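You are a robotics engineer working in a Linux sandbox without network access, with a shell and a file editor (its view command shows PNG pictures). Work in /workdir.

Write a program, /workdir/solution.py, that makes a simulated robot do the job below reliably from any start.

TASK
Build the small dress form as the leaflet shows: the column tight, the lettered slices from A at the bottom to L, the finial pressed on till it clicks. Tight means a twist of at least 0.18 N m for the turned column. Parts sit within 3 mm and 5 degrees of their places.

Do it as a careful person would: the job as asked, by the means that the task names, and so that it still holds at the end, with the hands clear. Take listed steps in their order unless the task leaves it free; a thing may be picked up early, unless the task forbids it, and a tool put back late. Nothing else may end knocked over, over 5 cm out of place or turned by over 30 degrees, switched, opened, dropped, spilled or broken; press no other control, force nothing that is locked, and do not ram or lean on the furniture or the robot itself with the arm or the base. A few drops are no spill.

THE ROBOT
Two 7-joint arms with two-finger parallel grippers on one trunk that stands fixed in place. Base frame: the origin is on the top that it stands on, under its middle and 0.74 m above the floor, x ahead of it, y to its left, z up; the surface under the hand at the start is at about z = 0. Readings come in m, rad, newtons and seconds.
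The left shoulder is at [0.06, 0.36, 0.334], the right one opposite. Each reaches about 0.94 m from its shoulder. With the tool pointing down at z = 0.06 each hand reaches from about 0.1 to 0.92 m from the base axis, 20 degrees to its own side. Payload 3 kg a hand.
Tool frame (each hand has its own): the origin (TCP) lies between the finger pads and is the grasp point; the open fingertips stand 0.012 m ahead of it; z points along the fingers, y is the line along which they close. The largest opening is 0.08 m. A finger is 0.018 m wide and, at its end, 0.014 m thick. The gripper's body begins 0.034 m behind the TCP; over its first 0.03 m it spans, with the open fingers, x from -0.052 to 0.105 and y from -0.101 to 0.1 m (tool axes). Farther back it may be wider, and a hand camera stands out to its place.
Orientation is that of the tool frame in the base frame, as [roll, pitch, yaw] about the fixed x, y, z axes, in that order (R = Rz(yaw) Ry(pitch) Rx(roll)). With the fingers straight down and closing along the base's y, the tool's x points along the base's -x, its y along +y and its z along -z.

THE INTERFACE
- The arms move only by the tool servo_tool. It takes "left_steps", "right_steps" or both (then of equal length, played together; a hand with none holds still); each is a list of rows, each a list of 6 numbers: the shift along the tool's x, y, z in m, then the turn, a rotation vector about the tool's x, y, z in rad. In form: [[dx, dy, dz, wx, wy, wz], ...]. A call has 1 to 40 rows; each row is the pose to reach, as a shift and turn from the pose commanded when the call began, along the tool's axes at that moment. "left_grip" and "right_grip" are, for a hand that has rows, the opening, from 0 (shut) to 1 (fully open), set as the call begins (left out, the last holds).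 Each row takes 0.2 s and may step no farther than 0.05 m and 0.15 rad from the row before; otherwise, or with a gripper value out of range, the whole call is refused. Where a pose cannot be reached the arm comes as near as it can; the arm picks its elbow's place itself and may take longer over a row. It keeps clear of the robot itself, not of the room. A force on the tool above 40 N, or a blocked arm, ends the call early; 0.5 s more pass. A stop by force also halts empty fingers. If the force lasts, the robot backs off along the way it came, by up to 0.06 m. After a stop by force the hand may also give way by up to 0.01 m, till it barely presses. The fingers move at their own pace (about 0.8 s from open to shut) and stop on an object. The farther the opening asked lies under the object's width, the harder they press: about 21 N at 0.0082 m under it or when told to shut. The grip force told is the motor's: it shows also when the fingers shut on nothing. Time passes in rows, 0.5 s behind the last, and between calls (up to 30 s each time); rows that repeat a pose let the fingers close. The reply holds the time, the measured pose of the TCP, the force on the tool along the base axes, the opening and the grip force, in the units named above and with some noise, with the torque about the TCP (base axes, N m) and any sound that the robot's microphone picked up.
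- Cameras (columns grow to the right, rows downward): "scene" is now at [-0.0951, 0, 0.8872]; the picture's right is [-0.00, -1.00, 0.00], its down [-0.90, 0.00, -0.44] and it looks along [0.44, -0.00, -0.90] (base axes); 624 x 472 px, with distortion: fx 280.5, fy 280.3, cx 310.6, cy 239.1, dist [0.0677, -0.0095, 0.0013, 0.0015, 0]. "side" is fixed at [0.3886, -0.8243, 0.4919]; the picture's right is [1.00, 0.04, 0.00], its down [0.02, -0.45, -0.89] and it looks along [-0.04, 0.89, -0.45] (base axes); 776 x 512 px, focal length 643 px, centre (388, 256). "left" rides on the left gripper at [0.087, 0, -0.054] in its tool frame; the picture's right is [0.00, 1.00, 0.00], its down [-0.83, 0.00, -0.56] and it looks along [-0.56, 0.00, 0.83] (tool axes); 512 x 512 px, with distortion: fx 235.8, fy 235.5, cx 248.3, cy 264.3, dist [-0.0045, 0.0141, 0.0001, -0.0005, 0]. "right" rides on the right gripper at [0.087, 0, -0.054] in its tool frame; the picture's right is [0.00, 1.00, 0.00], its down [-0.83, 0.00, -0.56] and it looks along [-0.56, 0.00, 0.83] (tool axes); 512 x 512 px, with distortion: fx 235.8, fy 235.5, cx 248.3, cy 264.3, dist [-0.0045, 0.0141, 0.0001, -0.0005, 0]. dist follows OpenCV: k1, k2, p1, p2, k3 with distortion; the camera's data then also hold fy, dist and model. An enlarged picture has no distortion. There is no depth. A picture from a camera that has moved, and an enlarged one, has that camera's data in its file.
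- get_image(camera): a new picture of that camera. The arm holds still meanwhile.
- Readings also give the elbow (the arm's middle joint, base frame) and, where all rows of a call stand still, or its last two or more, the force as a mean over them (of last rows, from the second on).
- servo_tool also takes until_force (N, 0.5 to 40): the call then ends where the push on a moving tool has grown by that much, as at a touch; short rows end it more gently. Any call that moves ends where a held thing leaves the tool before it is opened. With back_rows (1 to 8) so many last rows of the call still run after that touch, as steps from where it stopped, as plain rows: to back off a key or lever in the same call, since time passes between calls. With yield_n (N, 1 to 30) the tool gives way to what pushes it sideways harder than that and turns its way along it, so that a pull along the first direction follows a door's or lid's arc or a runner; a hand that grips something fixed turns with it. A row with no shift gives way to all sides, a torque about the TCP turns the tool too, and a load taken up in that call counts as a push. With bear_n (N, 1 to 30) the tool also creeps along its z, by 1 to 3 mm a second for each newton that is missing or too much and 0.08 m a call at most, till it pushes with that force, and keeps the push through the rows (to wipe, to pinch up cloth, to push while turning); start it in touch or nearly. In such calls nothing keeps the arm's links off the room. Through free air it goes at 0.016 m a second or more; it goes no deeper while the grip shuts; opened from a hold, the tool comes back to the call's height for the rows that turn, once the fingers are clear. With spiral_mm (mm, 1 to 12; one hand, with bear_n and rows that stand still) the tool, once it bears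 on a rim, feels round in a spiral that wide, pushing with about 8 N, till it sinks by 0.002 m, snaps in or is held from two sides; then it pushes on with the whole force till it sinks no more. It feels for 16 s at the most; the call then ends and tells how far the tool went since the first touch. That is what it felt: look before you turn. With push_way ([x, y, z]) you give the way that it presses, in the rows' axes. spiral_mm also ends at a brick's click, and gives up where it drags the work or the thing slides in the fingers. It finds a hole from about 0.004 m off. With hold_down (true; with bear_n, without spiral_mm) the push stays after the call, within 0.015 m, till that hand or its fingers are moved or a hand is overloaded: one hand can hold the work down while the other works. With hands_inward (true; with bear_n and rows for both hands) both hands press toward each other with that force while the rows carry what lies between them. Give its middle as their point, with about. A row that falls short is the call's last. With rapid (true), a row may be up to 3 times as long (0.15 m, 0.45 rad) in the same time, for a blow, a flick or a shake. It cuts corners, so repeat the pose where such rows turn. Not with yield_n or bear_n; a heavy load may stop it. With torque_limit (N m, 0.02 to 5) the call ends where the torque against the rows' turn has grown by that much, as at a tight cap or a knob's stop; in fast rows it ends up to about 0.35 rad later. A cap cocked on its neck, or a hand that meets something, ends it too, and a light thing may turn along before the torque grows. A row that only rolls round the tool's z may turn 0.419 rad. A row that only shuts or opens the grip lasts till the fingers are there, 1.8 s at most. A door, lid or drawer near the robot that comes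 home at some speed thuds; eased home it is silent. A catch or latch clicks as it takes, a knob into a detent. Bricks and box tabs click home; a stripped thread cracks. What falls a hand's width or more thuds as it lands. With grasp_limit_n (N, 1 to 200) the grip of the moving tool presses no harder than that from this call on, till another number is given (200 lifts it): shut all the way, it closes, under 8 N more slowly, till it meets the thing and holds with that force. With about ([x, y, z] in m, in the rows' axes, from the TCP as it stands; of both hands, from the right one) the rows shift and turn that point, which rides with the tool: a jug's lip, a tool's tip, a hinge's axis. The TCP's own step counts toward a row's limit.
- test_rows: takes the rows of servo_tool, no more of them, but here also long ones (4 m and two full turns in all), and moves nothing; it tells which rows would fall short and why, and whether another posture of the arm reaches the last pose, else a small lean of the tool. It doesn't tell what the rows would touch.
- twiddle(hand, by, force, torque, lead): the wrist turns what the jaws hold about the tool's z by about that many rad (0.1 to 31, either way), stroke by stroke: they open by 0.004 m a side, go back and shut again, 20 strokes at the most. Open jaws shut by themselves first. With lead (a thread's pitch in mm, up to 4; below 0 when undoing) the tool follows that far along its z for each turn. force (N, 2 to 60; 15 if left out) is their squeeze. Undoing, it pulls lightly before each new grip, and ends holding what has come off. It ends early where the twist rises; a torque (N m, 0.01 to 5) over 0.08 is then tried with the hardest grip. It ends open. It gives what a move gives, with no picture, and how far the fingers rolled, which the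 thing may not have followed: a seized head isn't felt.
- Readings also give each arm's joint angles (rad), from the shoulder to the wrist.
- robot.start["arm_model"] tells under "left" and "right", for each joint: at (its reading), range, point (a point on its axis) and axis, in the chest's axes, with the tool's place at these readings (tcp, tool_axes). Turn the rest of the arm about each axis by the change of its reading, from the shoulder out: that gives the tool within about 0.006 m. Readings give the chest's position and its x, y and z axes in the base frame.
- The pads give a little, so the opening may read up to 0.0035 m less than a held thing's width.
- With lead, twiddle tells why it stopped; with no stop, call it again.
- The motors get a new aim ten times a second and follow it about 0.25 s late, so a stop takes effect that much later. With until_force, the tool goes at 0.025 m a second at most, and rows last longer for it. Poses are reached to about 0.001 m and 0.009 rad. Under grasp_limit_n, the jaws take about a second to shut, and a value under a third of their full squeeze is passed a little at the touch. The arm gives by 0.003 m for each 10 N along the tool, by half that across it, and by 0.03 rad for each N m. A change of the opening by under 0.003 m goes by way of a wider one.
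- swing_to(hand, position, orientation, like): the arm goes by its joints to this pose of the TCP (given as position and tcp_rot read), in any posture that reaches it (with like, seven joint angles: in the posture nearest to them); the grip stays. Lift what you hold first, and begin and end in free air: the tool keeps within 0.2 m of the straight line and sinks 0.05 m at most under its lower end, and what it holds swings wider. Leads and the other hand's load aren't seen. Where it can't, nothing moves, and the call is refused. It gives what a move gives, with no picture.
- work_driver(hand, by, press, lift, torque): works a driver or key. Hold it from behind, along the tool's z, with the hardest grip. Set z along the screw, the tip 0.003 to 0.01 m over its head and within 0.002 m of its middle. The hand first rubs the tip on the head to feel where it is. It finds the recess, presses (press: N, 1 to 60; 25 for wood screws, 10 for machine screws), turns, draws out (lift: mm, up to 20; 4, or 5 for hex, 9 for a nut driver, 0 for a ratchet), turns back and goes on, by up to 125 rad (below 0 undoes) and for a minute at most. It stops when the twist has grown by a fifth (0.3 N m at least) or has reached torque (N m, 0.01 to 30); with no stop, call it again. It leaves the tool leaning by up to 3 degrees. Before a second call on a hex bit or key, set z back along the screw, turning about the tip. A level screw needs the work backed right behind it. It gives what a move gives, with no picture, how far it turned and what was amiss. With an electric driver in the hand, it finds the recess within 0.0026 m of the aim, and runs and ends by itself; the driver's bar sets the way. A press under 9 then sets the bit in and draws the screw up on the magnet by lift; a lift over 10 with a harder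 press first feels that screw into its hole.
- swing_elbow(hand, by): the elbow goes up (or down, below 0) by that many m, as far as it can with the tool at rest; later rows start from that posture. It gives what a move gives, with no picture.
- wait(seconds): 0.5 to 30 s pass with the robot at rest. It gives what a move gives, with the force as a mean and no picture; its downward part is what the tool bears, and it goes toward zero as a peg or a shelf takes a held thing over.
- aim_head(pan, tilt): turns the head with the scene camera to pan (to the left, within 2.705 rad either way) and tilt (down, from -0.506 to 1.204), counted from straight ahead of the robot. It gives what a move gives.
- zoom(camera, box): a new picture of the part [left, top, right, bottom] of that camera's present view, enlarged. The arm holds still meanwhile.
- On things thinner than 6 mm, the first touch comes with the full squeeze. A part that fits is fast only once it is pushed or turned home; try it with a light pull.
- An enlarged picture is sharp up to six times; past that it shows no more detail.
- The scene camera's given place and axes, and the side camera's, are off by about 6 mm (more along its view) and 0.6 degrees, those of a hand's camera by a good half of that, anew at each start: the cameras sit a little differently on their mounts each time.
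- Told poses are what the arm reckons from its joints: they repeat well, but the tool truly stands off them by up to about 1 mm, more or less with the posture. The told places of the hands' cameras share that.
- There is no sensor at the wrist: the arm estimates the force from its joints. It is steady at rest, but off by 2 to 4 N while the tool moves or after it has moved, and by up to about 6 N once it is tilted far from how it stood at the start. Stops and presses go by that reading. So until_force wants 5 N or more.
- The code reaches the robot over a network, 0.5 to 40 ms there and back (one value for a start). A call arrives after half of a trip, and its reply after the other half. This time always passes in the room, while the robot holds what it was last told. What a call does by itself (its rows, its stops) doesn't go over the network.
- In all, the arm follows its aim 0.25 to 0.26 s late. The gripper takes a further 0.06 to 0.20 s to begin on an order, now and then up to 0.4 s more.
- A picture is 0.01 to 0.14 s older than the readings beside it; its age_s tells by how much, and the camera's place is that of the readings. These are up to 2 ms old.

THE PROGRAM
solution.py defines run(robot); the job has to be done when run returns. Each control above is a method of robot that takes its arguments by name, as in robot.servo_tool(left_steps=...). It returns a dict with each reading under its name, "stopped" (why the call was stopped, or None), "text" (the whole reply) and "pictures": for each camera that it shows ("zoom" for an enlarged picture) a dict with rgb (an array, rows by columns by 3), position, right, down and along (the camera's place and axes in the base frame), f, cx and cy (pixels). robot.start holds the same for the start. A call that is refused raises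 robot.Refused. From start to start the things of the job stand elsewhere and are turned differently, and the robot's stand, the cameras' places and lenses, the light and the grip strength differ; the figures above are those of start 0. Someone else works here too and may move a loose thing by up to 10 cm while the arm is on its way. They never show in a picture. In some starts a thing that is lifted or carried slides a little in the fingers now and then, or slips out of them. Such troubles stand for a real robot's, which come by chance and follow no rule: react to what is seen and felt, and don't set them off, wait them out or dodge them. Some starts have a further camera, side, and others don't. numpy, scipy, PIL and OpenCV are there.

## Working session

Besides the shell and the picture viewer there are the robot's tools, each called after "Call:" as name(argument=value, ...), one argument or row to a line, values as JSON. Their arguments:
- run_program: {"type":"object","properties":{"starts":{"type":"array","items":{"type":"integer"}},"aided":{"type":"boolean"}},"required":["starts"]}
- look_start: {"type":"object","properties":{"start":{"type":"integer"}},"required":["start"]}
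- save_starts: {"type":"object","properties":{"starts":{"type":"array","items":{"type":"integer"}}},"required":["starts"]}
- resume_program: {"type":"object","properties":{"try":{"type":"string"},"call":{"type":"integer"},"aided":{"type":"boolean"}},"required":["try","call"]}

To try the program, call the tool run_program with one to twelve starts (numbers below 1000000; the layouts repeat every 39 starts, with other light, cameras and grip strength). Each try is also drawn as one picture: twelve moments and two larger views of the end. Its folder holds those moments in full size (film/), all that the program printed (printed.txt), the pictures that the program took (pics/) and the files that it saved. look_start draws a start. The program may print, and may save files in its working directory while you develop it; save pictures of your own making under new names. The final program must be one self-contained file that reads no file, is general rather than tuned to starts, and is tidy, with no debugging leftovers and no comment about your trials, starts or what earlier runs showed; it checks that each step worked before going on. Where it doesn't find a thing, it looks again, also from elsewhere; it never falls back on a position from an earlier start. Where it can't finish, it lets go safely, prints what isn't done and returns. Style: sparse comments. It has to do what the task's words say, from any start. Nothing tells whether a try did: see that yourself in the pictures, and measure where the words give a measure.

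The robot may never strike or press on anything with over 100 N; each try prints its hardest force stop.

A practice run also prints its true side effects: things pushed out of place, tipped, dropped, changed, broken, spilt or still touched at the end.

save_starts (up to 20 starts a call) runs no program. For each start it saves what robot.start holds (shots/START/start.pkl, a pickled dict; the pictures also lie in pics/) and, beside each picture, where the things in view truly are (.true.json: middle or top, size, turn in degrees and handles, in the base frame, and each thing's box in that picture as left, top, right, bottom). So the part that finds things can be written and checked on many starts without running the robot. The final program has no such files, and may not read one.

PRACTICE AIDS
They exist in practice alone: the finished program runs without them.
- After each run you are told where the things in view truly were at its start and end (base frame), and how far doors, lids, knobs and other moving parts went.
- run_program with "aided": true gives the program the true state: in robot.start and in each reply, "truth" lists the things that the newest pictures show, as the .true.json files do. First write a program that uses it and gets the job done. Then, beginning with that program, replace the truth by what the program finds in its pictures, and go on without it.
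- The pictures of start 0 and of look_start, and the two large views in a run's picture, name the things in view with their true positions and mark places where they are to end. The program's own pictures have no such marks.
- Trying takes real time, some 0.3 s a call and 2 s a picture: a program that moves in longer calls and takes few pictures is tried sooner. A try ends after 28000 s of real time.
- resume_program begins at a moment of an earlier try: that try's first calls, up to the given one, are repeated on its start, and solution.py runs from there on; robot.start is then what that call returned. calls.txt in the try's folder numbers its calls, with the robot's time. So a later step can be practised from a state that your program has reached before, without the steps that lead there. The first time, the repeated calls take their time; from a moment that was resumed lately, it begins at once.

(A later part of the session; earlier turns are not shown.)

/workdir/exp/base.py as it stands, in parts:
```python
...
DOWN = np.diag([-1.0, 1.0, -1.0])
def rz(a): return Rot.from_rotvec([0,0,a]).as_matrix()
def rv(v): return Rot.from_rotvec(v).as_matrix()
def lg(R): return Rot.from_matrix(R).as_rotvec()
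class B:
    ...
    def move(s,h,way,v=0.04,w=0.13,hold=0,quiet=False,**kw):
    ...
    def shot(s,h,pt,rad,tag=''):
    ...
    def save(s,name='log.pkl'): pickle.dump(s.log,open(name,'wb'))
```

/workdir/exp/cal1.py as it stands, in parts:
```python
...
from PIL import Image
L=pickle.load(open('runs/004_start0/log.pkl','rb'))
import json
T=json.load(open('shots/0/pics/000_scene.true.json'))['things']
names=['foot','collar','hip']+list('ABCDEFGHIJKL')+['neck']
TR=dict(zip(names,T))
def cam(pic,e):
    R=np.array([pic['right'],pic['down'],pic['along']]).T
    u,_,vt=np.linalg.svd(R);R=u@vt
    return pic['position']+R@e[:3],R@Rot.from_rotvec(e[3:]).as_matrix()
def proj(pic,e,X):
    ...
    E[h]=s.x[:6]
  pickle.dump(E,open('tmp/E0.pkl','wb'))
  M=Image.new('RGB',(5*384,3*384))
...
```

View /workdir/tmp/a.png

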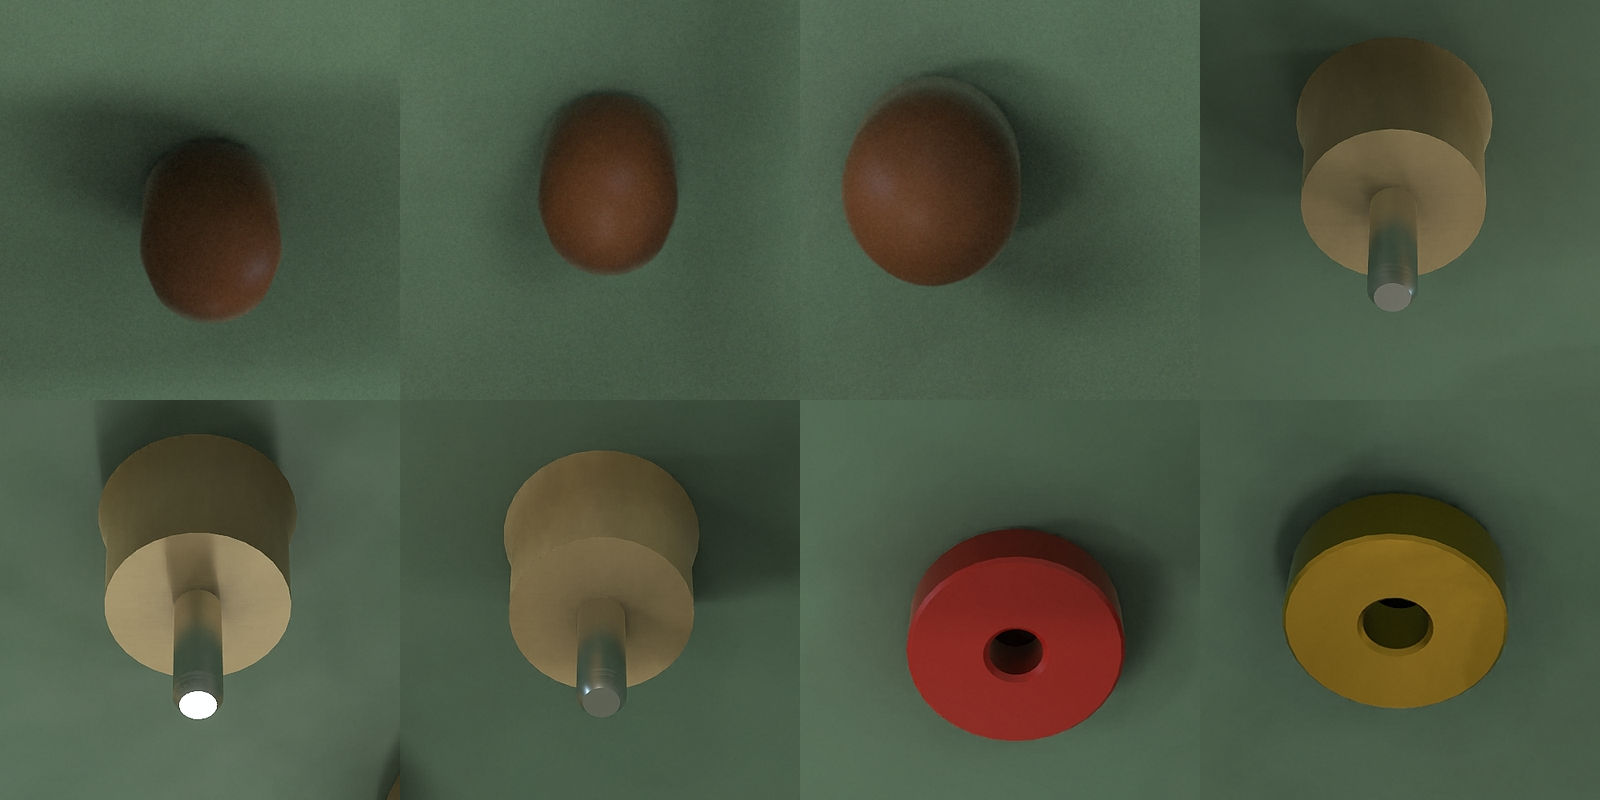

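```bash
cd /workdir; python3 -c "
import pickle,numpy as np
np.set_printoptions(suppress=True)
from scipy.spatial.transform import Rotation as Rot
L=pickle.load(open('runs/004_start0/log.pkl','rb'))
for h in ('left','right'):
    A=np.concatenate([np.c_[l['pose'][1],np.eye(3)] for l in L if l['hand']==h]);b=np.concatenate([l['pic']['position']-l['pose'][0] for l in L if l['hand']==h])*1000
    x=np.linalg.lstsq(A,b)[0];print(x.round(2),(A@x-b).reshape(-1,3).std(0))
print(Rot.from_rotvec([-.4678,-.4678,1.5181]).as_matrix())
"
cat > src/a_head.py <<'EOF'
"""Builds the dress form: collar, column, hip plate, slices A to L, neck, ring and finial."""
import itertools

import cv2
import numpy as np
from scipy.optimize import least_squares, linear_sum_assignment
from scipy.spatial.transform import Rotation

MM = 0.001
HANDS = ("left", "right")
SLICES = tuple("ABCDEFGHIJKL")
ORDER = ("collar", "column", "hip") + SLICES + ("neck", "ring", "finial")


class Trouble(Exception):
    """A step did not work."""


# ---------------------------------------------------------------- poses (4 x 4)

def pose(place=(0, 0, 0), turn=None):
    T = np.eye(4)
    T[:3, 3] = place
    if turn is not None:
        turn = np.asarray(turn, float)
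        T[:3, :3] = turn if turn.ndim == 2 else cv2.Rodrigues(turn)[0]
    return T


def shift(x=0.0, y=0.0, z=0.0):
    return pose((x, y, z))


def spin(yaw):
    return pose(turn=(0, 0, yaw))


def inv(T):
    return pose(-T[:3, :3].T @ T[:3, 3], T[:3, :3].T)


def apply(T, points):
    return np.asarray(points) @ T[:3, :3].T + T[:3, 3]


def rotvec(T):
    return Rotation.from_matrix(T[:3, :3]).as_rotvec()


def yaw_of(T):
    return np.arctan2(T[1, 0], T[0, 0])


def tilt_of(T):
    return np.arccos(np.clip(T[2, 2], -1, 1))


def wrap(angle):
    return (angle + np.pi) % (2 * np.pi) - np.pi


def norm(v):
    return np.sqrt(np.sum(np.square(v), -1))


def unit(v):
    return v / np.maximum(norm(v), 1e-12)[..., None]


def apart(A, B):
    return norm(A[:3, 3] - B[:3, 3]), norm(rotvec(inv(A) @ B))


def between(A, B, t):
    return pose(A[:3, 3] + t * (B[:3, 3] - A[:3, 3]), (A @ pose(turn=t * rotvec(inv(A) @ B)))[:3, :3])


def grid(*axes):
    return np.stack(np.meshgrid(*axes, indexing="ij"), -1).reshape(-1, len(axes))


EOF
cat > src/b_shape.py <<'EOF'
# ---------------------------------------------------------------- shapes of the parts

class Solid:
    """An outline swept upward along a profile of (scale, height) pairs; lengths in mm."""
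    SIDES = 64

    def __init__(self, profile, outline=(1, 1, 1, 2), x=0.0):
        self.half, self.front, self.back, self.power = outline
        self.profile = np.array(profile, float) * MM
        self.at = np.array([x * MM, 0.0])
        angles = np.arange(self.SIDES + 1) * 2 * np.pi / self.SIDES
        rays = np.c_[np.cos(angles) * self.half, np.sin(angles) * (self.front + self.back) / 2]
        self.curve = rays / self.gauge(rays)[:, None]
        self.tangent = unit(self.curve[np.r_[1:self.SIDES + 1, 1]] - self.curve[np.r_[-2, :self.SIDES]])

    def gauge(self, xy):
        depth = np.where(xy[..., 1] < 0, self.front, self.back)
        return (abs(xy[..., 0] / self.half) ** self.power + abs(xy[..., 1] / depth) ** self.power) ** (1 / self.power)

    def surface(self, level, side):
        level, side = np.broadcast_arrays(level, side)
        scale, z = (np.interp(level, np.arange(len(self.profile)), c) for c in self.profile.T)
        x, y = (np.interp(side, np.arange(self.SIDES + 1), c) for c in self.curve.T)
        return np.stack([self.at[0] + scale * x, scale * y, z], -1)

    def rings(self):
        return self.surface(np.arange(len(self.profile))[:, None], np.arange(self.SIDES + 1))

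    def holds(self, points):
        scale, z = self.profile.T
        inside = (points[..., 2] > z[0]) & (points[..., 2] < z[-1])
        p = points[inside]
        inside[inside] = self.gauge(p[:, :2] - self.at) < 0.995 * np.interp(p[:, 2], z, scale)
        return inside

    def edges(self, eye):
        """Level, side and direction of points on the rims and the silhouette as seen from eye."""
        rings = self.rings()
        along = np.c_[self.tangent, np.zeros(self.SIDES + 1)]
        rise = np.diff(rings, axis=0)
        cap = np.broadcast_to([0.0, 0.0, 1.0], (1,) + along.shape)
        normals = np.concatenate([-cap, unit(np.cross(along, rise)), cap])
        sight = unit(eye - rings)
        below, above = np.sum(normals[:-1] * sight, -1), np.sum(normals[1:] * sight, -1)
        sharp = np.sum(np.cross(normals[1:], normals[:-1]) * along, -1) > 0.8
        level, side = np.nonzero(((below * above < 0) | (sharp & (below > 0.12) & (above > 0.12)))[:, :-1])
        stride = np.clip(np.round(1.2 * MM / norm(rings[:, 1] - rings[:, 0])), 1, 6).astype(int)
        keep = side % stride[level] == 0
        found = [(level[keep], side[keep], along[side[keep]])]
        for k, s in zip(*np.nonzero(above[:-1, :-1] * above[:-1, 1:] < 0)):
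            n = int(norm(rise[k, s]) / (1.3 * MM))
            share = above[k, s] / (above[k, s] - above[k, s + 1])
            found.append((k + (np.arange(n) + 0.5) / max(n, 1), np.full(n, s + share), np.tile(unit(rise[k, s]), (n, 1))))
        return [np.concatenate(column) for column in zip(*found)]


class Shape:
    """A part: its solids, the lines on its top face, and the height at which the next part sits."""

    def __init__(self, colour, solids, marks=()):
        self.colour, self.solids, self.body = colour, solids, solids[0]
        self.seat = self.body.profile[-1, 1]
        self.height = max(s.profile[-1, 1] for s in solids)
        self.round = self.body.half == 1
        self.radius = self.body.half * self.body.profile[:, 0].max()
        self.marks = [np.c_[np.reshape(m, (-1, 2)) * MM, np.full(np.size(m) // 2, self.seat)] for m in marks]
        points, ways = [np.zeros((0, 3))], [np.zeros((0, 3))]
        for mark in self.marks:
            for a, b in zip(mark, np.roll(mark, -1, 0)):
                n = max(1, int(norm(b - a) / (1.3 * MM)))
                points.append(a + (b - a) * ((np.arange(n) + 1) / (n + 1))[:, None])
                ways.append(np.tile(unit(b - a), (n, 1)))
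        self.mark_edges = np.concatenate(points), np.concatenate(ways)

    def hides(self, points, eye):
        steps = (0.8 + 0.6 * np.arange(36) + 0.04 * np.arange(36) ** 2) * MM
        trail = points[:, None] + unit(eye - points)[:, None] * steps[:, None]
        return np.any([s.holds(trail).any(1) for s in self.solids], 0)

    def edges(self, eye):
        found = [self.mark_edges]
        for solid in self.solids:
            level, side, ways = solid.edges(eye)
            found.append((solid.surface(level, side), ways))
        points, ways = (np.concatenate(column) for column in zip(*found))
        seen = ~self.hides(points, eye)
        return points[seen], ways[seen]


def circle(radius):
    angles = np.arange(24) * np.pi / 12
    return radius * np.c_[np.cos(angles), np.sin(angles)]


EOF
cat > src/d_view.py <<'EOF'
# ---------------------------------------------------------------- measuring in pictures

class View:
    """A picture without distortion, with the camera's told pose and its corrected pose T."""
    CHANNELS = np.array([[0.33, 0.34, 0.33], [1.2, -1.2, 0], [0.3, 0.3, -0.6]], np.float32)

    def __init__(self, picture, fix):
        self.rgb, self.f = np.asarray(picture["rgb"]), picture["f"]
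        self.centre = np.array([picture["cx"], picture["cy"]])
        u, _, vt = np.linalg.svd(np.array([picture[k] for k in ("right", "down", "along")]).T)
        self.told = pose(picture["position"], u @ vt)
        self.T = self.told @ fix
        self.size = np.array(self.rgb.shape[1::-1])
        self.blurs = {}

    @property
    def eye(self):
        return self.T[:3, 3]

    def pixels(self, local):
        return local[..., :2] / np.maximum(local[..., 2:], 1e-3) * self.f + self.centre

    def project(self, points):
        return self.pixels(apply(inv(self.T), points))

    def on_plane(self, uv, z):
        flat = (np.asarray(uv, float) - self.centre) / self.f
        ray = flat @ self.T[:3, :2].T + self.T[:3, 2]
        return self.eye + ray * ((z - self.eye[2]) / np.minimum(ray[..., 2:], -1e-3))

    def shows(self, uv, border=3):
        return np.all((uv > border) & (uv < self.size - 1 - border), -1)

    def scale(self, point):
        """Pixels per metre at this point."""
        return self.f / max(apply(inv(self.T), point)[2], 0.01)

    def tones(self, blur):
        if blur not in self.blurs:
            self.blurs[blur] = cv2.GaussianBlur(cv2.transform(self.rgb.astype(np.float32), self.CHANNELS), (0, 0), blur)
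        return self.blurs[blur]


def sample(image, uv):
    uv = uv.astype(np.float32)
    return cv2.remap(image, uv[..., 0], uv[..., 1], cv2.INTER_LINEAR, borderMode=cv2.BORDER_REPLICATE)


def outline(view, shape, T, hidden=None):
    """A part's visible edge points, their pixels and their normals in the picture."""
    points, ways = shape.edges(apply(inv(T), view.eye))
    uv = view.project(apply(T, points))
    keep = view.shows(uv)
    if hidden is not None:
        keep &= ~hidden(apply(T, points), view.eye)
    along = unit(view.project(apply(T, points + 1e-4 * ways)) - uv)
    return points[keep], uv[keep], (along[:, ::-1] * [1, -1])[keep]


def snap(view, uv, normals, reach, blur):
    """For each point, the offset along its normal to the likeliest edge, and that edge's weight."""
    steps = np.arange(-reach - 1.5, reach + 1.51, 0.5)
    line = uv[:, None] + normals[:, None] * steps[:, None]
    along = normals[:, None, ::-1] * [1, -1]
    tones = sum(sample(view.tones(blur), line + along * t) for t in (-1.6, 0, 1.6)) / 3
    slope, steps = norm(tones[:, 2:] - tones[:, :-2]), steps[1:-1]
    left, mid, right = slope[:, :-2], slope[:, 1:-1], slope[:, 2:]
    merit = np.where((mid >= left) & (mid > right), mid ** 0.7, 0) * np.exp(-(steps[1:-1] / reach) ** 2)
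    i, k = np.arange(len(uv)), merit.argmax(1)
    bend = np.minimum(left[i, k] - 2 * mid[i, k] + right[i, k], -1e-6)
    offset = steps[1:-1][k] + np.clip(0.25 * (left[i, k] - right[i, k]) / bend, -0.5, 0.5)
    strength = np.where(merit[i, k] > 0, mid[i, k] * blur, 0)
    return offset, strength ** 2 / (strength ** 2 + 9)


EOF
cat > exp/shapes.py <<'EOF'
exec(open('src/a_head.py').read()+open('src/b_shape.py').read()+open('src/d_view.py').read())
import pickle,json,sys
from PIL import Image
np.set_printoptions(suppress=True,linewidth=200,precision=2)
L=pickle.load(open('runs/004_start0/log.pkl','rb'))
E=pickle.load(open('tmp/E0.pkl','rb'))
T=json.load(open('shots/0/pics/000_scene.true.json'))['things']
TR=dict(zip(['foot','collar','hip']+list('ABCDEFGHIJKL')+['neck'],T))
def peg(r,z0,h,x,c=1.2,cl=2.2): return Solid([(r,z0),(r,z0+h-cl),(r-c,z0+h)],x=x)
def slab(p): return [Solid([(1,0),(1,p[4])],p[:4]),peg(p[5],p[4],p[7],p[8],p[10],p[11]),peg(p[6],p[4],p[7],-p[8],p[10],p[11])]
M={}
for n in list('ACDEFGHIJK')+['hip']:
    s=np.array(TR[n]['size'])*500; d={'I':3.5,'H':1.5,'J':1.5}.get(n,0)
    M[n]=(slab,[s[0],s[1]+d,s[1]-d,2.4,12+(n=='hip'),4.5,3,8,15,0,1.2,2.2])
M['L']=(lambda p:[Solid([(1,0),(1,p[4])],[p[0],p[1],p[2],p[3]]),peg(p[5],p[4],p[6],0,p[7],p[8])],[31,17,17,2.4,12,5,10,1.2,2.2])
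def lathe(p): return [Solid([(p[0],0)]+list(np.reshape(p[1:],(-1,2))))]
def lathe_pin(p): return lathe(p[:-4])+[peg(p[-4],p[-5],p[-3],0,p[-2],p[-1])]
M['foot']=(lathe_pin,[58,58,5,55,8,16,20, 4,24,1,1.5])
M['collar']=(lathe,[15,15,9.3,14.3,10])
M['ring']=(lathe,[13,13,7.3,12.3,8])
M['neck']=(lathe_pin,[14,12,10,11.5,22, 3,16,.8,1.5])
M['finial']=(lathe,[8.5,9,13,7,19,3,22])
M['column']=(lathe_pin,[13,14,21,9,29,9,34,13,43,13,48, 5,10,1.2,2])
X0={n:np.r_[TR[n]['centre'][:2],np.radians(TR[n]['yaw'])] for n in TR}
X0.update(column=np.array([0.235,-0.024,0]),ring=np.array([0.342,0.439,0]),finial=np.array([0.425,-0.279,0]))
def init(n,views):
    # coarse search
    sh=Shape('',M[n][0](M[n][1])); x=X0[n].copy(); best=[]
    G=grid(np.arange(-8,8.1,.5),np.arange(-8,8.1,.5),[0])*MM; sc=0
    for v in views:
        T=shift(x[0],x[1])@spin(x[2]); P,uv,nn=outline(v,sh,T)
        U=v.project(apply(T,P)[None]+G[:,None]); im=v.tones(2.0)
        g=norm(sample(im,U+nn)-sample(im,U-nn)); sc=sc+(g/(g+8)).mean(1)
    x[:2]+=G[sc.argmax(),:2]; return x
out={};tiles=[]
for n in (sys.argv[1:] or M):
    views=[View(l['pic'],pose(E[l['hand']][:3],E[l['hand']][3:])) for l in L if l['tag']==n]
    f,p0=M[n]; p0=np.array(p0,float); np_=len(p0); x0=init(n,views)
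    x=np.r_[p0,x0[:2]*1000,x0[2],0,np.zeros(3*len(views))]
    def PT(x,i): return pose(np.r_[x[np_:np_+2],x[np_+3]]*MM+x[np_+4+3*i:][:3]*MM,(0,0,x[np_+2]))
    for reach in (9,6,4,3,2.5,2.5):
        C=[]; sol=f(x[:np_]); sh=Shape('',sol)
        for i,v in enumerate(views):
            T=PT(x,i); eye=apply(inv(T),v.eye)
            for j,s in enumerate(sol):
                lv,sd,w=s.edges(eye); P=s.surface(lv,sd); uv=v.project(apply(T,P)); k=~sh.hides(P,eye)&v.shows(uv)
                al=unit(v.project(apply(T,P+1e-4*w))-uv); nn=(al[:,::-1]*[1,-1])[k]
                off,wt=snap(v,uv[k],nn,reach,1.0)
                C.append((i,j,lv[k],sd[k],uv[k]+nn*off[:,None],nn,wt))
        def res(x):
            sol=f(x[:np_])
            r=np.concatenate([np.sum((views[i].project(apply(PT(x,i),sol[j].surface(lv,sd)))-e)*nn,1) for i,j,lv,sd,e,nn,wt in C])
            w=np.concatenate([c[-1] for c in C]); c=reach/5
            return np.r_[np.sign(r)*c*np.sqrt(np.log1p((r/c)**2)*w),(x[:np_]-p0)*0.3,x[np_+3]*0.3,x[np_+4:]*8,(x[np_+2]-x0[2])]
        x=least_squares(res,x,max_nfev=15).x
    print(n,[l['hand'] for l in L if l['tag']==n][0][0],x[:np_],'| xy',x[np_:np_+2],'yaw %.1f z %.2f'%(np.degrees(x[np_+2]),x[np_+3]),'dev %.2f'%x[np_+4:].std(),'res %.2f'%np.median(abs(res(x))))
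    if len(n)>1 or n=='A':
      for i in (0,1):
        v=views[i]; im=cv2.resize(v.rgb,None,fx=2,fy=2); P,uv,nn=outline(v,Shape('',f(x[:np_])),PT(x,i))
        for u in uv: cv2.circle(im,tuple(np.round(u*2+.5).astype(int)),1,(0,255,255),-1)
        c=((uv.min(0)+uv.max(0))).astype(int); r=int(np.ptp(uv,axis=0).max()+20)
        tiles.append(Image.fromarray(im).crop((c[0]-r,c[1]-r,c[0]+r,c[1]+r)).resize((400,400),Image.LANCZOS))
Mo=Image.new('RGB',(1600,400*((len(tiles)+3)//4)))
for k,t in enumerate(tiles): Mo.paste(t,(k%4*400,k//4*400))
Mo.save('tmp/a.png')
EOF
time python3 exp/shapes.py
```

```text
[ 86.62   0.01 -35.96   0.96  -0.42  16.7 ] [0.14557937 0.17995802 0.16283223]
[ 86.55   0.02 -51.13  -0.02  -0.38   1.77] [0.13948927 0.18293415 0.16278851]
[[ 0.00150049 -0.82681743 -0.56246839]
 [ 0.99999877  0.00150049  0.00046199]
 [ 0.00046199 -0.56246839  0.82681866]]
A l [42.84 25.89 28.84  2.36 12.57  4.43  2.95  7.15 14.98 -0.    1.15  1.98] | xy [326.87 204.23] yaw -94.4 z -1.16 dev 0.05 res 0.17
C l [41.86 25.42 28.42  2.36 12.53  4.43  2.94  7.16 15.    0.    1.14  2.05] | xy [234.96 171.21] yaw 79.8 z -1.17 dev 0.08 res 0.16
D r [38.51 24.01 25.01  2.36 12.42  4.44  2.93  7.21 15.02  0.    1.11  1.88] | xy [ 349.64 -164.64] yaw -95.7 z -0.92 dev 0.10 res 0.22
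E l [33.88 22.47 20.82  2.36 12.46  4.46  2.97  7.16 14.99 -0.    1.17  2.03] | xy [525.88 289.63] yaw -88.0 z -0.89 dev 0.08 res 0.21
F r [30.01 20.99 18.47  2.35 12.45  4.43  2.96  7.26 15.03 -0.    1.14  1.85] | xy [ 568.25 -250.41] yaw 63.5 z -1.32 dev 0.07 res 0.22
G l [31.88 22.95 19.39  2.35 12.59  4.44  2.96  7.19 15.   -0.    1.16  1.99] | xy [473.13 178.53] yaw 5.6 z -1.00 dev 0.09 res 0.20
H r [35.   26.94 21.49  2.36 12.41  4.42  2.94  7.22 15.03 -0.    1.13  1.92] | xy [ 253.57 -159.34] yaw 110.2 z -0.70 dev 0.14 res 0.19
I l [37.42 32.88 22.95  2.36 12.55  4.45  2.96  7.2  15.01 -0.    1.15  1.99] | xy [377.05 314.92] yaw 78.4 z -1.18 dev 0.09 res 0.19
J r [39.49 29.02 23.99  2.36 12.32  4.44  2.96  7.21 15.02 -0.    1.12  1.87] | xy [ 278.11 -302.31] yaw 76.1 z -0.88 dev 0.16 res 0.20
K l [44.35 21.35 22.43  2.35 12.65  4.42  2.94  7.16 15.    0.    1.13  2.03] | xy [256.52  77.89] yaw 164.6 z -0.98 dev 0.09 res 0.15
hip l [40.97 23.99 26.98  2.36 13.52  4.49  2.99  7.22 15.04  0.    1.17  1.79] | xy [498.67  21.14] yaw -99.5 z -1.51 dev 0.12 res 0.20
L r [31.07 15.53 18.09  2.35 12.79  4.97  9.1   1.17  2.17] | xy [485.37 -91.14] yaw -110.2 z -1.08 dev 0.08 res 0.18
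foot l [57.78 57.76  5.96 56.84  7.61 16.   20.45  3.99 22.2   1.01  2.71] | xy [387.05  32.47] yaw -68.2 z -0.14 dev 0.10 res 0.21
collar l [14.98 14.98  8.68 14.49  9.57] | xy [149.76  33.  ] yaw -35.9 z -0.72 dev 0.02 res 0.16
ring l [13.44 13.47  7.13 12.3   8.  ] | xy [346.22 440.74] yaw 2.2 z -0.92 dev 0.10 res 0.15
neck l [13.96 12.47  6.87 12.01 19.99  3.02 17.93  0.81  1.41] | xy [474.45 361.77] yaw 4.0 z -1.30 dev 0.09 res 0.16
finial r [ 8.5   8.49 10.91  7.   16.02  2.4  21.39] | xy [ 421.54 -283.32] yaw 4.0 z 0.58 dev 0.08 res 0.19
column r [13.34 13.68 21.4   9.47 29.27  8.38 34.37 13.58 43.45 13.66 49.6   5.08 10.09  1.23  1.9 ] | xy [233.62 -26.27] yaw 14.1 z -0.80 dev 0.09 res 0.26
real	0m20.386s
user	0m37.389s
sys	0m0.235s
```

View /workdir/tmp/a.png

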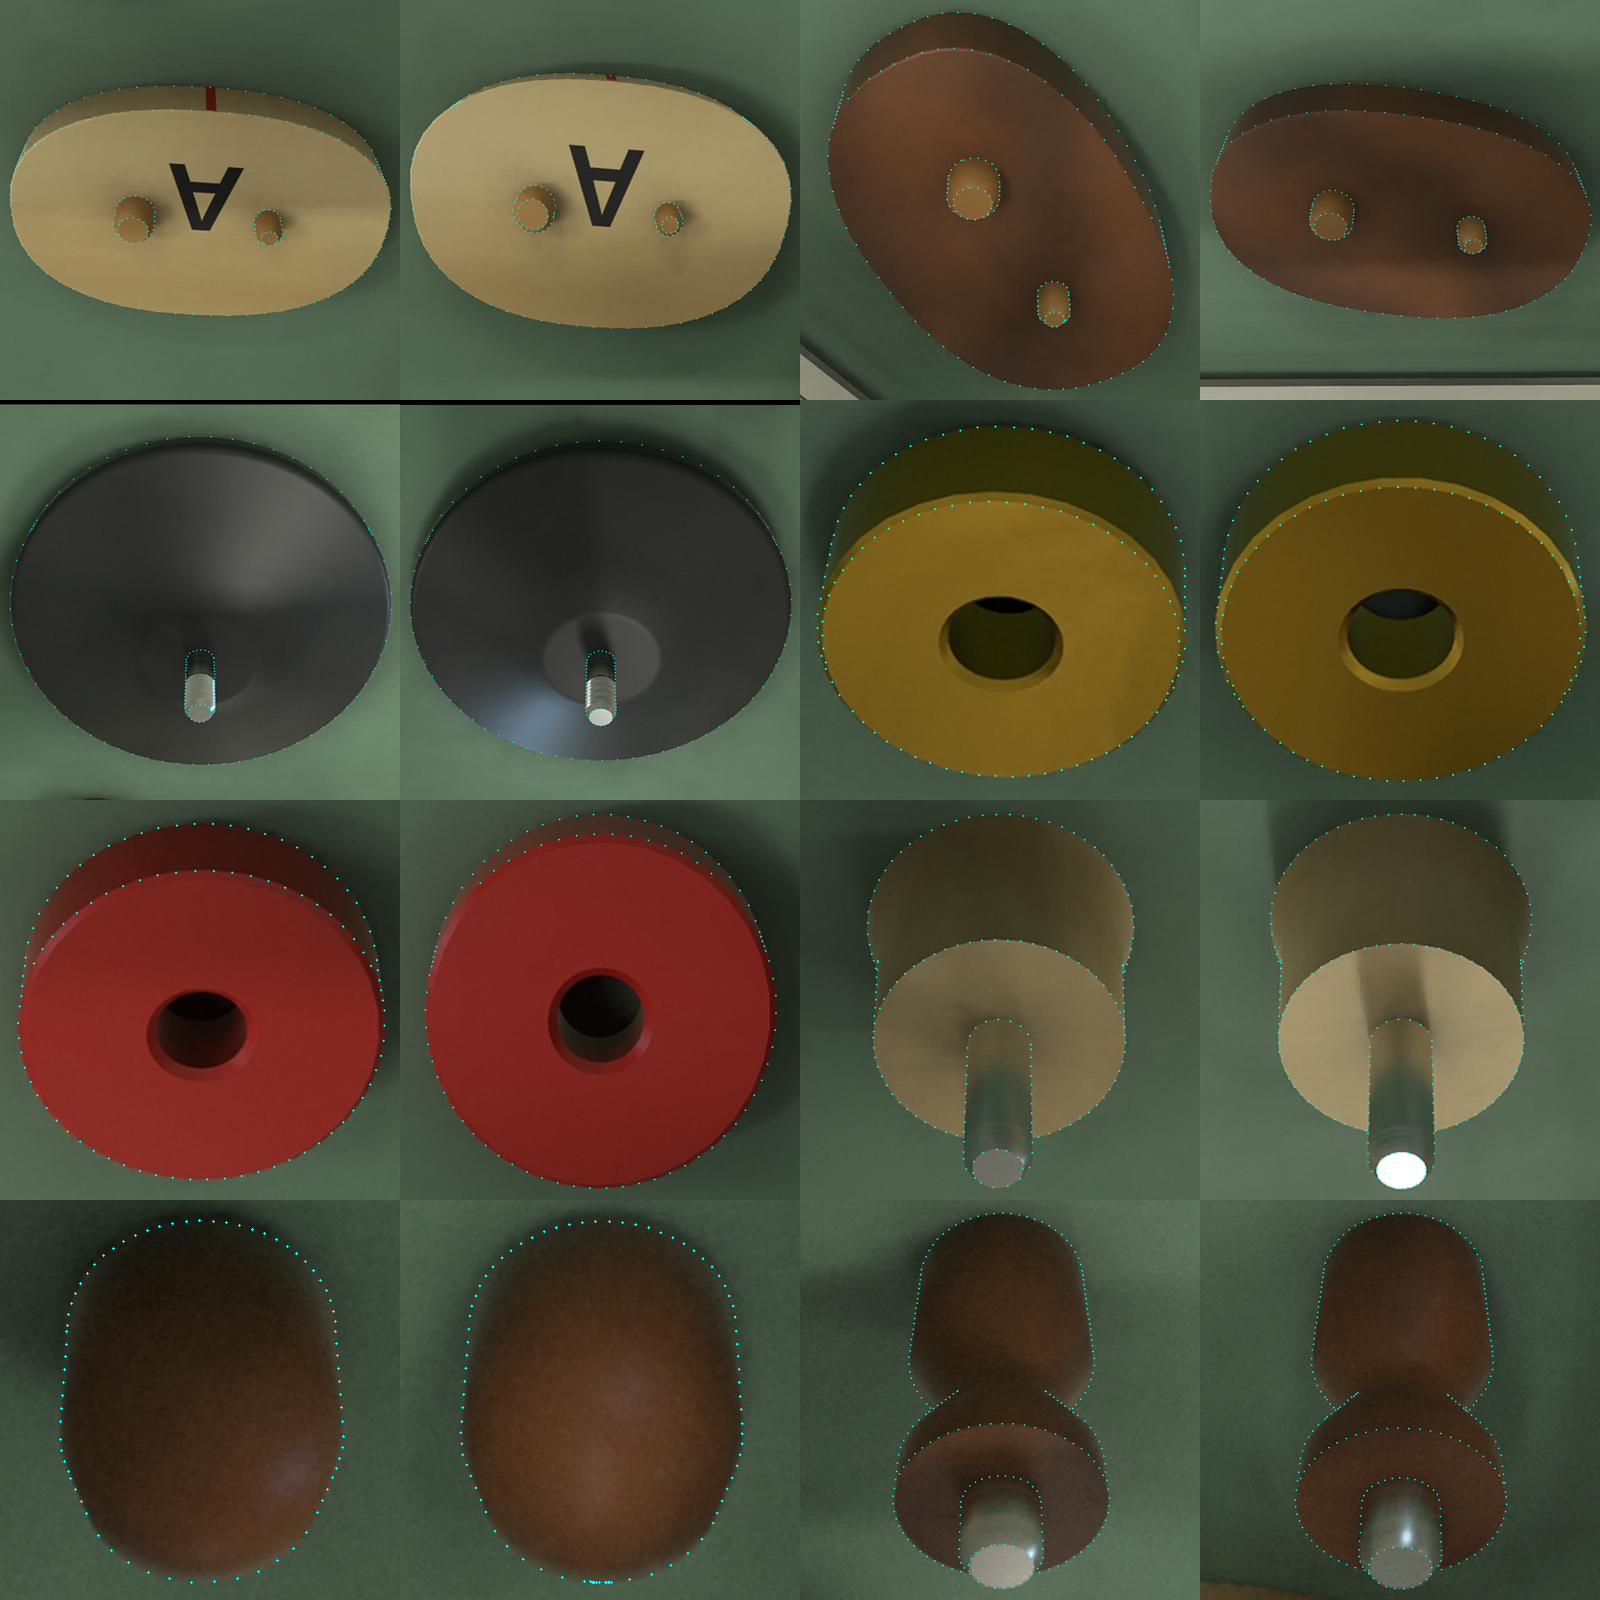

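```bash
cd /workdir; cat > exp/e2.py <<'EOF'
def settle(b,h,p,R,n=3):
    for i in range(n):
        mp,mR=b.pose(h); cp,cR=b.cmd[h]
        b.move(h,[(cp+(np.array(p)-mp),R@mR.T@cR)])
def show(r,h='right'):
    print('\n'.join(l for l in r['text'].split('\n') if not l.startswith(('left_' if h=='right' else 'right_','chest','head',h+'_elbow',h+'_joint'))))
def run(robot):
    b=B(robot)
    def wide(h,tag):
        z=robot.zoom(camera=h,box=[0,0,512,512]); b.log.append(dict(tag=tag,hand=h,pic=z['pictures']['zoom'],poses={k:b.pose(k) for k in('left','right')},r=b.r))
    OL=np.array([0.00096,-0.00042,-0.0]);OR=np.array([0,-0.00038,0])
    b.move('left',[([0.42,0.3,0.42],rv([0,0.3,0])@DOWN)]); wide('left','sv')
    b.move('right',[([0.42,-0.25,0.42],rv([0,0.3,0])@DOWN)]); wide('right','sv')
    b.move('right',[([0.45,-0.25,0.16],DOWN)])
    b.move('left',[([0.45,0.05,0.25],rz(-1.57)@rv([0,-0.7,0])@DOWN)]); wide('left','hand')
    b.move('right',[([0.45,-0.25,0.16],rz(1.57)@DOWN)]); wide('left','hand')
    b.move('right',[([0.45,-0.25,0.16],rz(3.1)@DOWN)]); wide('left','hand')
    b.move('right',[([0.45,-0.45,0.35],rz(0)@DOWN)])
    b.move('left',[([0.3,0.05,0.2],rz(-2.9)@rv([0,-0.3,0])@DOWN)]); wide('left','pole')
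    b.move('left',[([0.25,-0.15,0.15],rz(-2.5)@DOWN)]); b.shot('left',[0.145,-0.217,0.01],0.055,'B')
    b.move('left',[([0.2,-0.2,0.11],rz(-2.0)@DOWN)]); b.shot('left',[0.145,-0.217,0.01],0.055,'B')
    b.move('left',[([0.17,-0.2,0.10],rz(-3.0)@DOWN)]); b.shot('left',[0.145,-0.217,0.01],0.055,'B');wide('left','pole')
    p0,R0=b.cmd['left']; Rg=rz(np.radians(-155))@DOWN
    t=time.time();r=robot.test_rows(left_steps=[list(np.r_[R0.T@(np.array(p)-p0),lg(R0.T@Rg)]) for p in ([0.145,-0.217,0.08],[0.145,-0.217,0.014],[0.1,-0.25,0.014])]);print({k:v for k,v in r.items() if k!='truth'},time.time()-t)
    r=robot.test_rows(left_steps=[[0,0,-0.1,0,0,0]]);print({k:v for k,v in r.items() if k!='truth'})
    b.move('left',[([0.3,-0.1,0.15],rz(-2.5)@DOWN),([0.3,0.05,0.15],rz(-2.5)@DOWN)])
    # collar
    R=rz(-2.4)@DOWN; c=np.array([0.14976,0.033,0.0])-OL; F=np.array([0.38705,0.03247,0])
    b.move('left',[(c+[0,0,0.1],R),(c+[0,0,0.035],R)],grip=0.6); settle(b,'left',c+[0,0,0.035],R)
    b.move('left',[(c+[0,0,0.014],R)],v=0.01); settle(b,'left',c+[0,0,0.014],R,1)
    b.move('left',[b.cmd['left']],grip=0); wide('left','held')
    b.move('left',[(c+[0,0,0.1],R),(F-OL+[0,0,0.1],rz(-1.5)@DOWN),(F-OL+[0,0,0.064],rz(-1.5)@DOWN)]); R=rz(-1.5)@DOWN
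    settle(b,'left',F-OL+[0,0,0.064],R); wide('left','held')
    cp,cR=b.cmd['left']; show(b.move('left',[(cp-[0,0,0.034],cR)],v=0.003,until_force=6),'left')
    b.move('left',[b.cmd['left']],grip=0.6)
    b.move('left',[(F+[0,0,0.12],R),([0.42,0.45,0.3],DOWN)])
    # column
    R=rz(1.57)@DOWN; c=np.array([0.23362,-0.02627,0.0])-OR; F=F+[-0.0012,-0.0002,0]-OR
    b.move('right',[(c+[0,0,0.14],R),(c+[0,0,0.08],R)],grip=0.6); settle(b,'right',c+[0,0,0.08],R,2)
    b.move('right',[(c+[0,0,0.029],R)],v=0.015,until_force=8); settle(b,'right',c+[0,0,0.029],R,1)
    b.move('right',[b.cmd['right']],grip=0); wide('right','held')
    b.move('right',[(c+[0,0,0.1],R),(F+[0,0,0.1],R),(F+[0,0,0.078],R)])
    settle(b,'right',F+[0,0,0.078],R); wide('right','held')
    cp,cR=b.cmd['right']; show(b.move('right',[(cp-[0,0,0.02],cR)],v=0.002,until_force=6))
    robot.zoom(camera='side',box=[340,200,480,320])
    for i in range(3):
        t=time.time(); r=robot.twiddle(hand='right',by=31,force=20,torque=0.25,lead=1.25); show(r); print(time.time()-t,list(r))
        z=robot.zoom(camera='side',box=[340,200,480,320]); print([t for t in z['truth'] if 'slice' not in t['name']])
        if 'twist' in r['text']: break
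    b.save()
EOF
cat exp/base.py exp/e2.py > solution.py
```

```text
(no output)
```

Call:
run_program(
  starts=[0],
  aided=true,
)

```text
start 0: the program ran to its end; ended at 268 s after 60 calls; force stops 0; side effects: none; picture: runs/005_start0/film.png
truly, at the start (base frame, m): form foot middle [0.386, 0.033, 0.022], turned -92.0 degrees; column collar middle [0.149, 0.033, 0.005], turned -37.0 degrees; hip plate middle [0.499, 0.021, 0.011], turned -99.0 degrees; form slice middle [0.327, 0.205, 0.01], turned -94.0 degrees; form slice middle [0.145, -0.217, 0.01], turned -155.0 degrees; form slice middle [0.233, 0.172, 0.01], turned 80.0 degrees; form slice middle [0.35, -0.163, 0.01], turned -96.0 degrees; form slice middle [0.524, 0.29, 0.01], turned -88.0 degrees; form slice middle [0.57, -0.25, 0.01], turned 63.0 degrees; form slice middle [0.472, 0.177, 0.01], turned 6.0 degrees; form slice middle [0.256, -0.157, 0.01], turned 110.0 degrees; form slice middle [0.381, 0.314, 0.01], turned 79.0 degrees; form slice middle [0.281, -0.302, 0.01], turned 76.0 degrees; form slice middle [0.255, 0.078, 0.01], turned 165.0 degrees; form slice middle [0.486, -0.09, 0.011], turned -110.0 degrees; form neck middle [0.473, 0.362, 0.019], turned 3.0 degrees
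truly, at the end (base frame, m): form foot middle [0.386, 0.031, 0.022], turned -97.0 degrees; column collar middle [0.141, 0.088, 0.005], turned -40.0 degrees; hip plate middle [0.499, 0.021, 0.011], turned -99.0 degrees; form slice middle [0.327, 0.205, 0.01], turned -94.0 degrees; form slice middle [0.145, -0.217, 0.01], turned -155.0 degrees; form slice middle [0.233, 0.172, 0.01], turned 80.0 degrees; form slice middle [0.35, -0.163, 0.01], turned -96.0 degrees; form slice middle [0.524, 0.29, 0.01], turned -88.0 degrees; form slice middle [0.57, -0.25, 0.01], turned 63.0 degrees; form slice middle [0.472, 0.177, 0.01], turned 6.0 degrees; form slice middle [0.256, -0.157, 0.01], turned 110.0 degrees; form slice middle [0.381, 0.314, 0.01], turned 79.0 degrees; form slice middle [0.281, -0.302, 0.01], turned 76.0 degrees; form slice middle [0.255, 0.078, 0.01], turned 165.0 degrees; form slice middle [0.486, -0.09, 0.011], turned -110.0 degrees; form neck middle [0.473, 0.362, 0.019], turned 3.0 degrees
0.12, 2.24, 1.03]
right_torque: [-0.12, 0.11, -0.01]
right_finger_gap: 0.0406
right_grasp_force: 0.1
fingers rolled: 13.614
strokes: 7
92.57053542137146 ['stopped', 'text', 'time', 'left_position', 'left_tcp_rot', 'left_contact_force', 'left_mean force', 'left_torque', 'left_finger_gap', 'left_grasp_force', 'left_joint angles', 'left_elbow', 'right_position', 'right_tcp_rot', 'right_contact_force', 'right_mean force', 'right_torque', 'right_finger_gap', 'right_grasp_force', 'right_joint angles', 'right_elbow', 'chest position', 'chest axes', 'head pan, tilt', 'fingers rolled', 'strokes', 'truth', 'pictures']
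[{'name': 'form foot', 'centre': [0.387, 0.032, 0.022], 'size': [0.116, 0.116, 0.044], 'yaw': -93.0, 'tilt': 0, 'foot_top_z': [0.0, 0.044]}, {'name': 'column collar', 'centre': [0.141, 0.088, 0.005], 'size': [0.03, 0.03, 0.01], 'yaw': -40.0, 'tilt': 0, 'foot_top_z': [0.0, 0.01]}, {'name': 'hip plate', 'centre': [0.499, 0.021, 0.011], 'size': [0.082, 0.051, 0.021], 'yaw': -99.0, 'tilt': 0, 'foot_top_z': [0.0, 0.021]}, {'name': 'form neck', 'centre': [0.473, 0.362, 0.019], 'size': [0.028, 0.028, 0.038], 'yaw': 3.0, 'tilt': 0, 'foot_top_z': [0.0, 0.038]}]
time: 268.0
right_position: [0.3865, 0.0302, 0.0624]
right_tcp_rot: [-3.126, -0.019, 2.142]
right_contact_force: [-0.4, 1.1, 0.5]
right_mean force: [-0.89, 1.29, 0.6]
right_torque: [-0.05, -0.04, -0.07]
right_finger_gap: 0.0395
right_grasp_force: 0.0
fingers rolled: 10.943
strokes: 8
93.57721662521362 ['stopped', 'text', 'time', 'left_position', 'left_tcp_rot', 'left_contact_force', 'left_mean force', 'left_torque', 'left_finger_gap', 'left_grasp_force', 'left_joint angles', 'left_elbow', 'right_position', 'right_tcp_rot', 'right_contact_force', 'right_mean force', 'right_torque', 'right_finger_gap', 'right_grasp_force', 'right_joint angles', 'right_elbow', 'chest position', 'chest axes', 'head pan, tilt', 'fingers rolled', 'strokes', 'truth', 'pictures']
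[{'name': 'form foot', 'centre': [0.386, 0.031, 0.022], 'size': [0.116, 0.116, 0.044], 'yaw': -97.0, 'tilt': 0, 'foot_top_z': [0.0, 0.044]}, {'name': 'column collar', 'centre': [0.141, 0.088, 0.005], 'size': [0.03, 0.03, 0.01], 'yaw': -40.0, 'tilt': 0, 'foot_top_z': [0.0, 0.01]}, {'name': 'hip plate', 'centre': [0.499, 0.021, 0.011], 'size': [0.082, 0.051, 0.021], 'yaw': -99.0, 'tilt': 0, 'foot_top_z': [0.0, 0.021]}, {'name': 'form neck', 'centre': [0.473, 0.362, 0.019], 'size': [0.028, 0.028, 0.038], 'yaw': 3.0, 'tilt': 0, 'foot_top_z': [0.0, 0.038]}]
```

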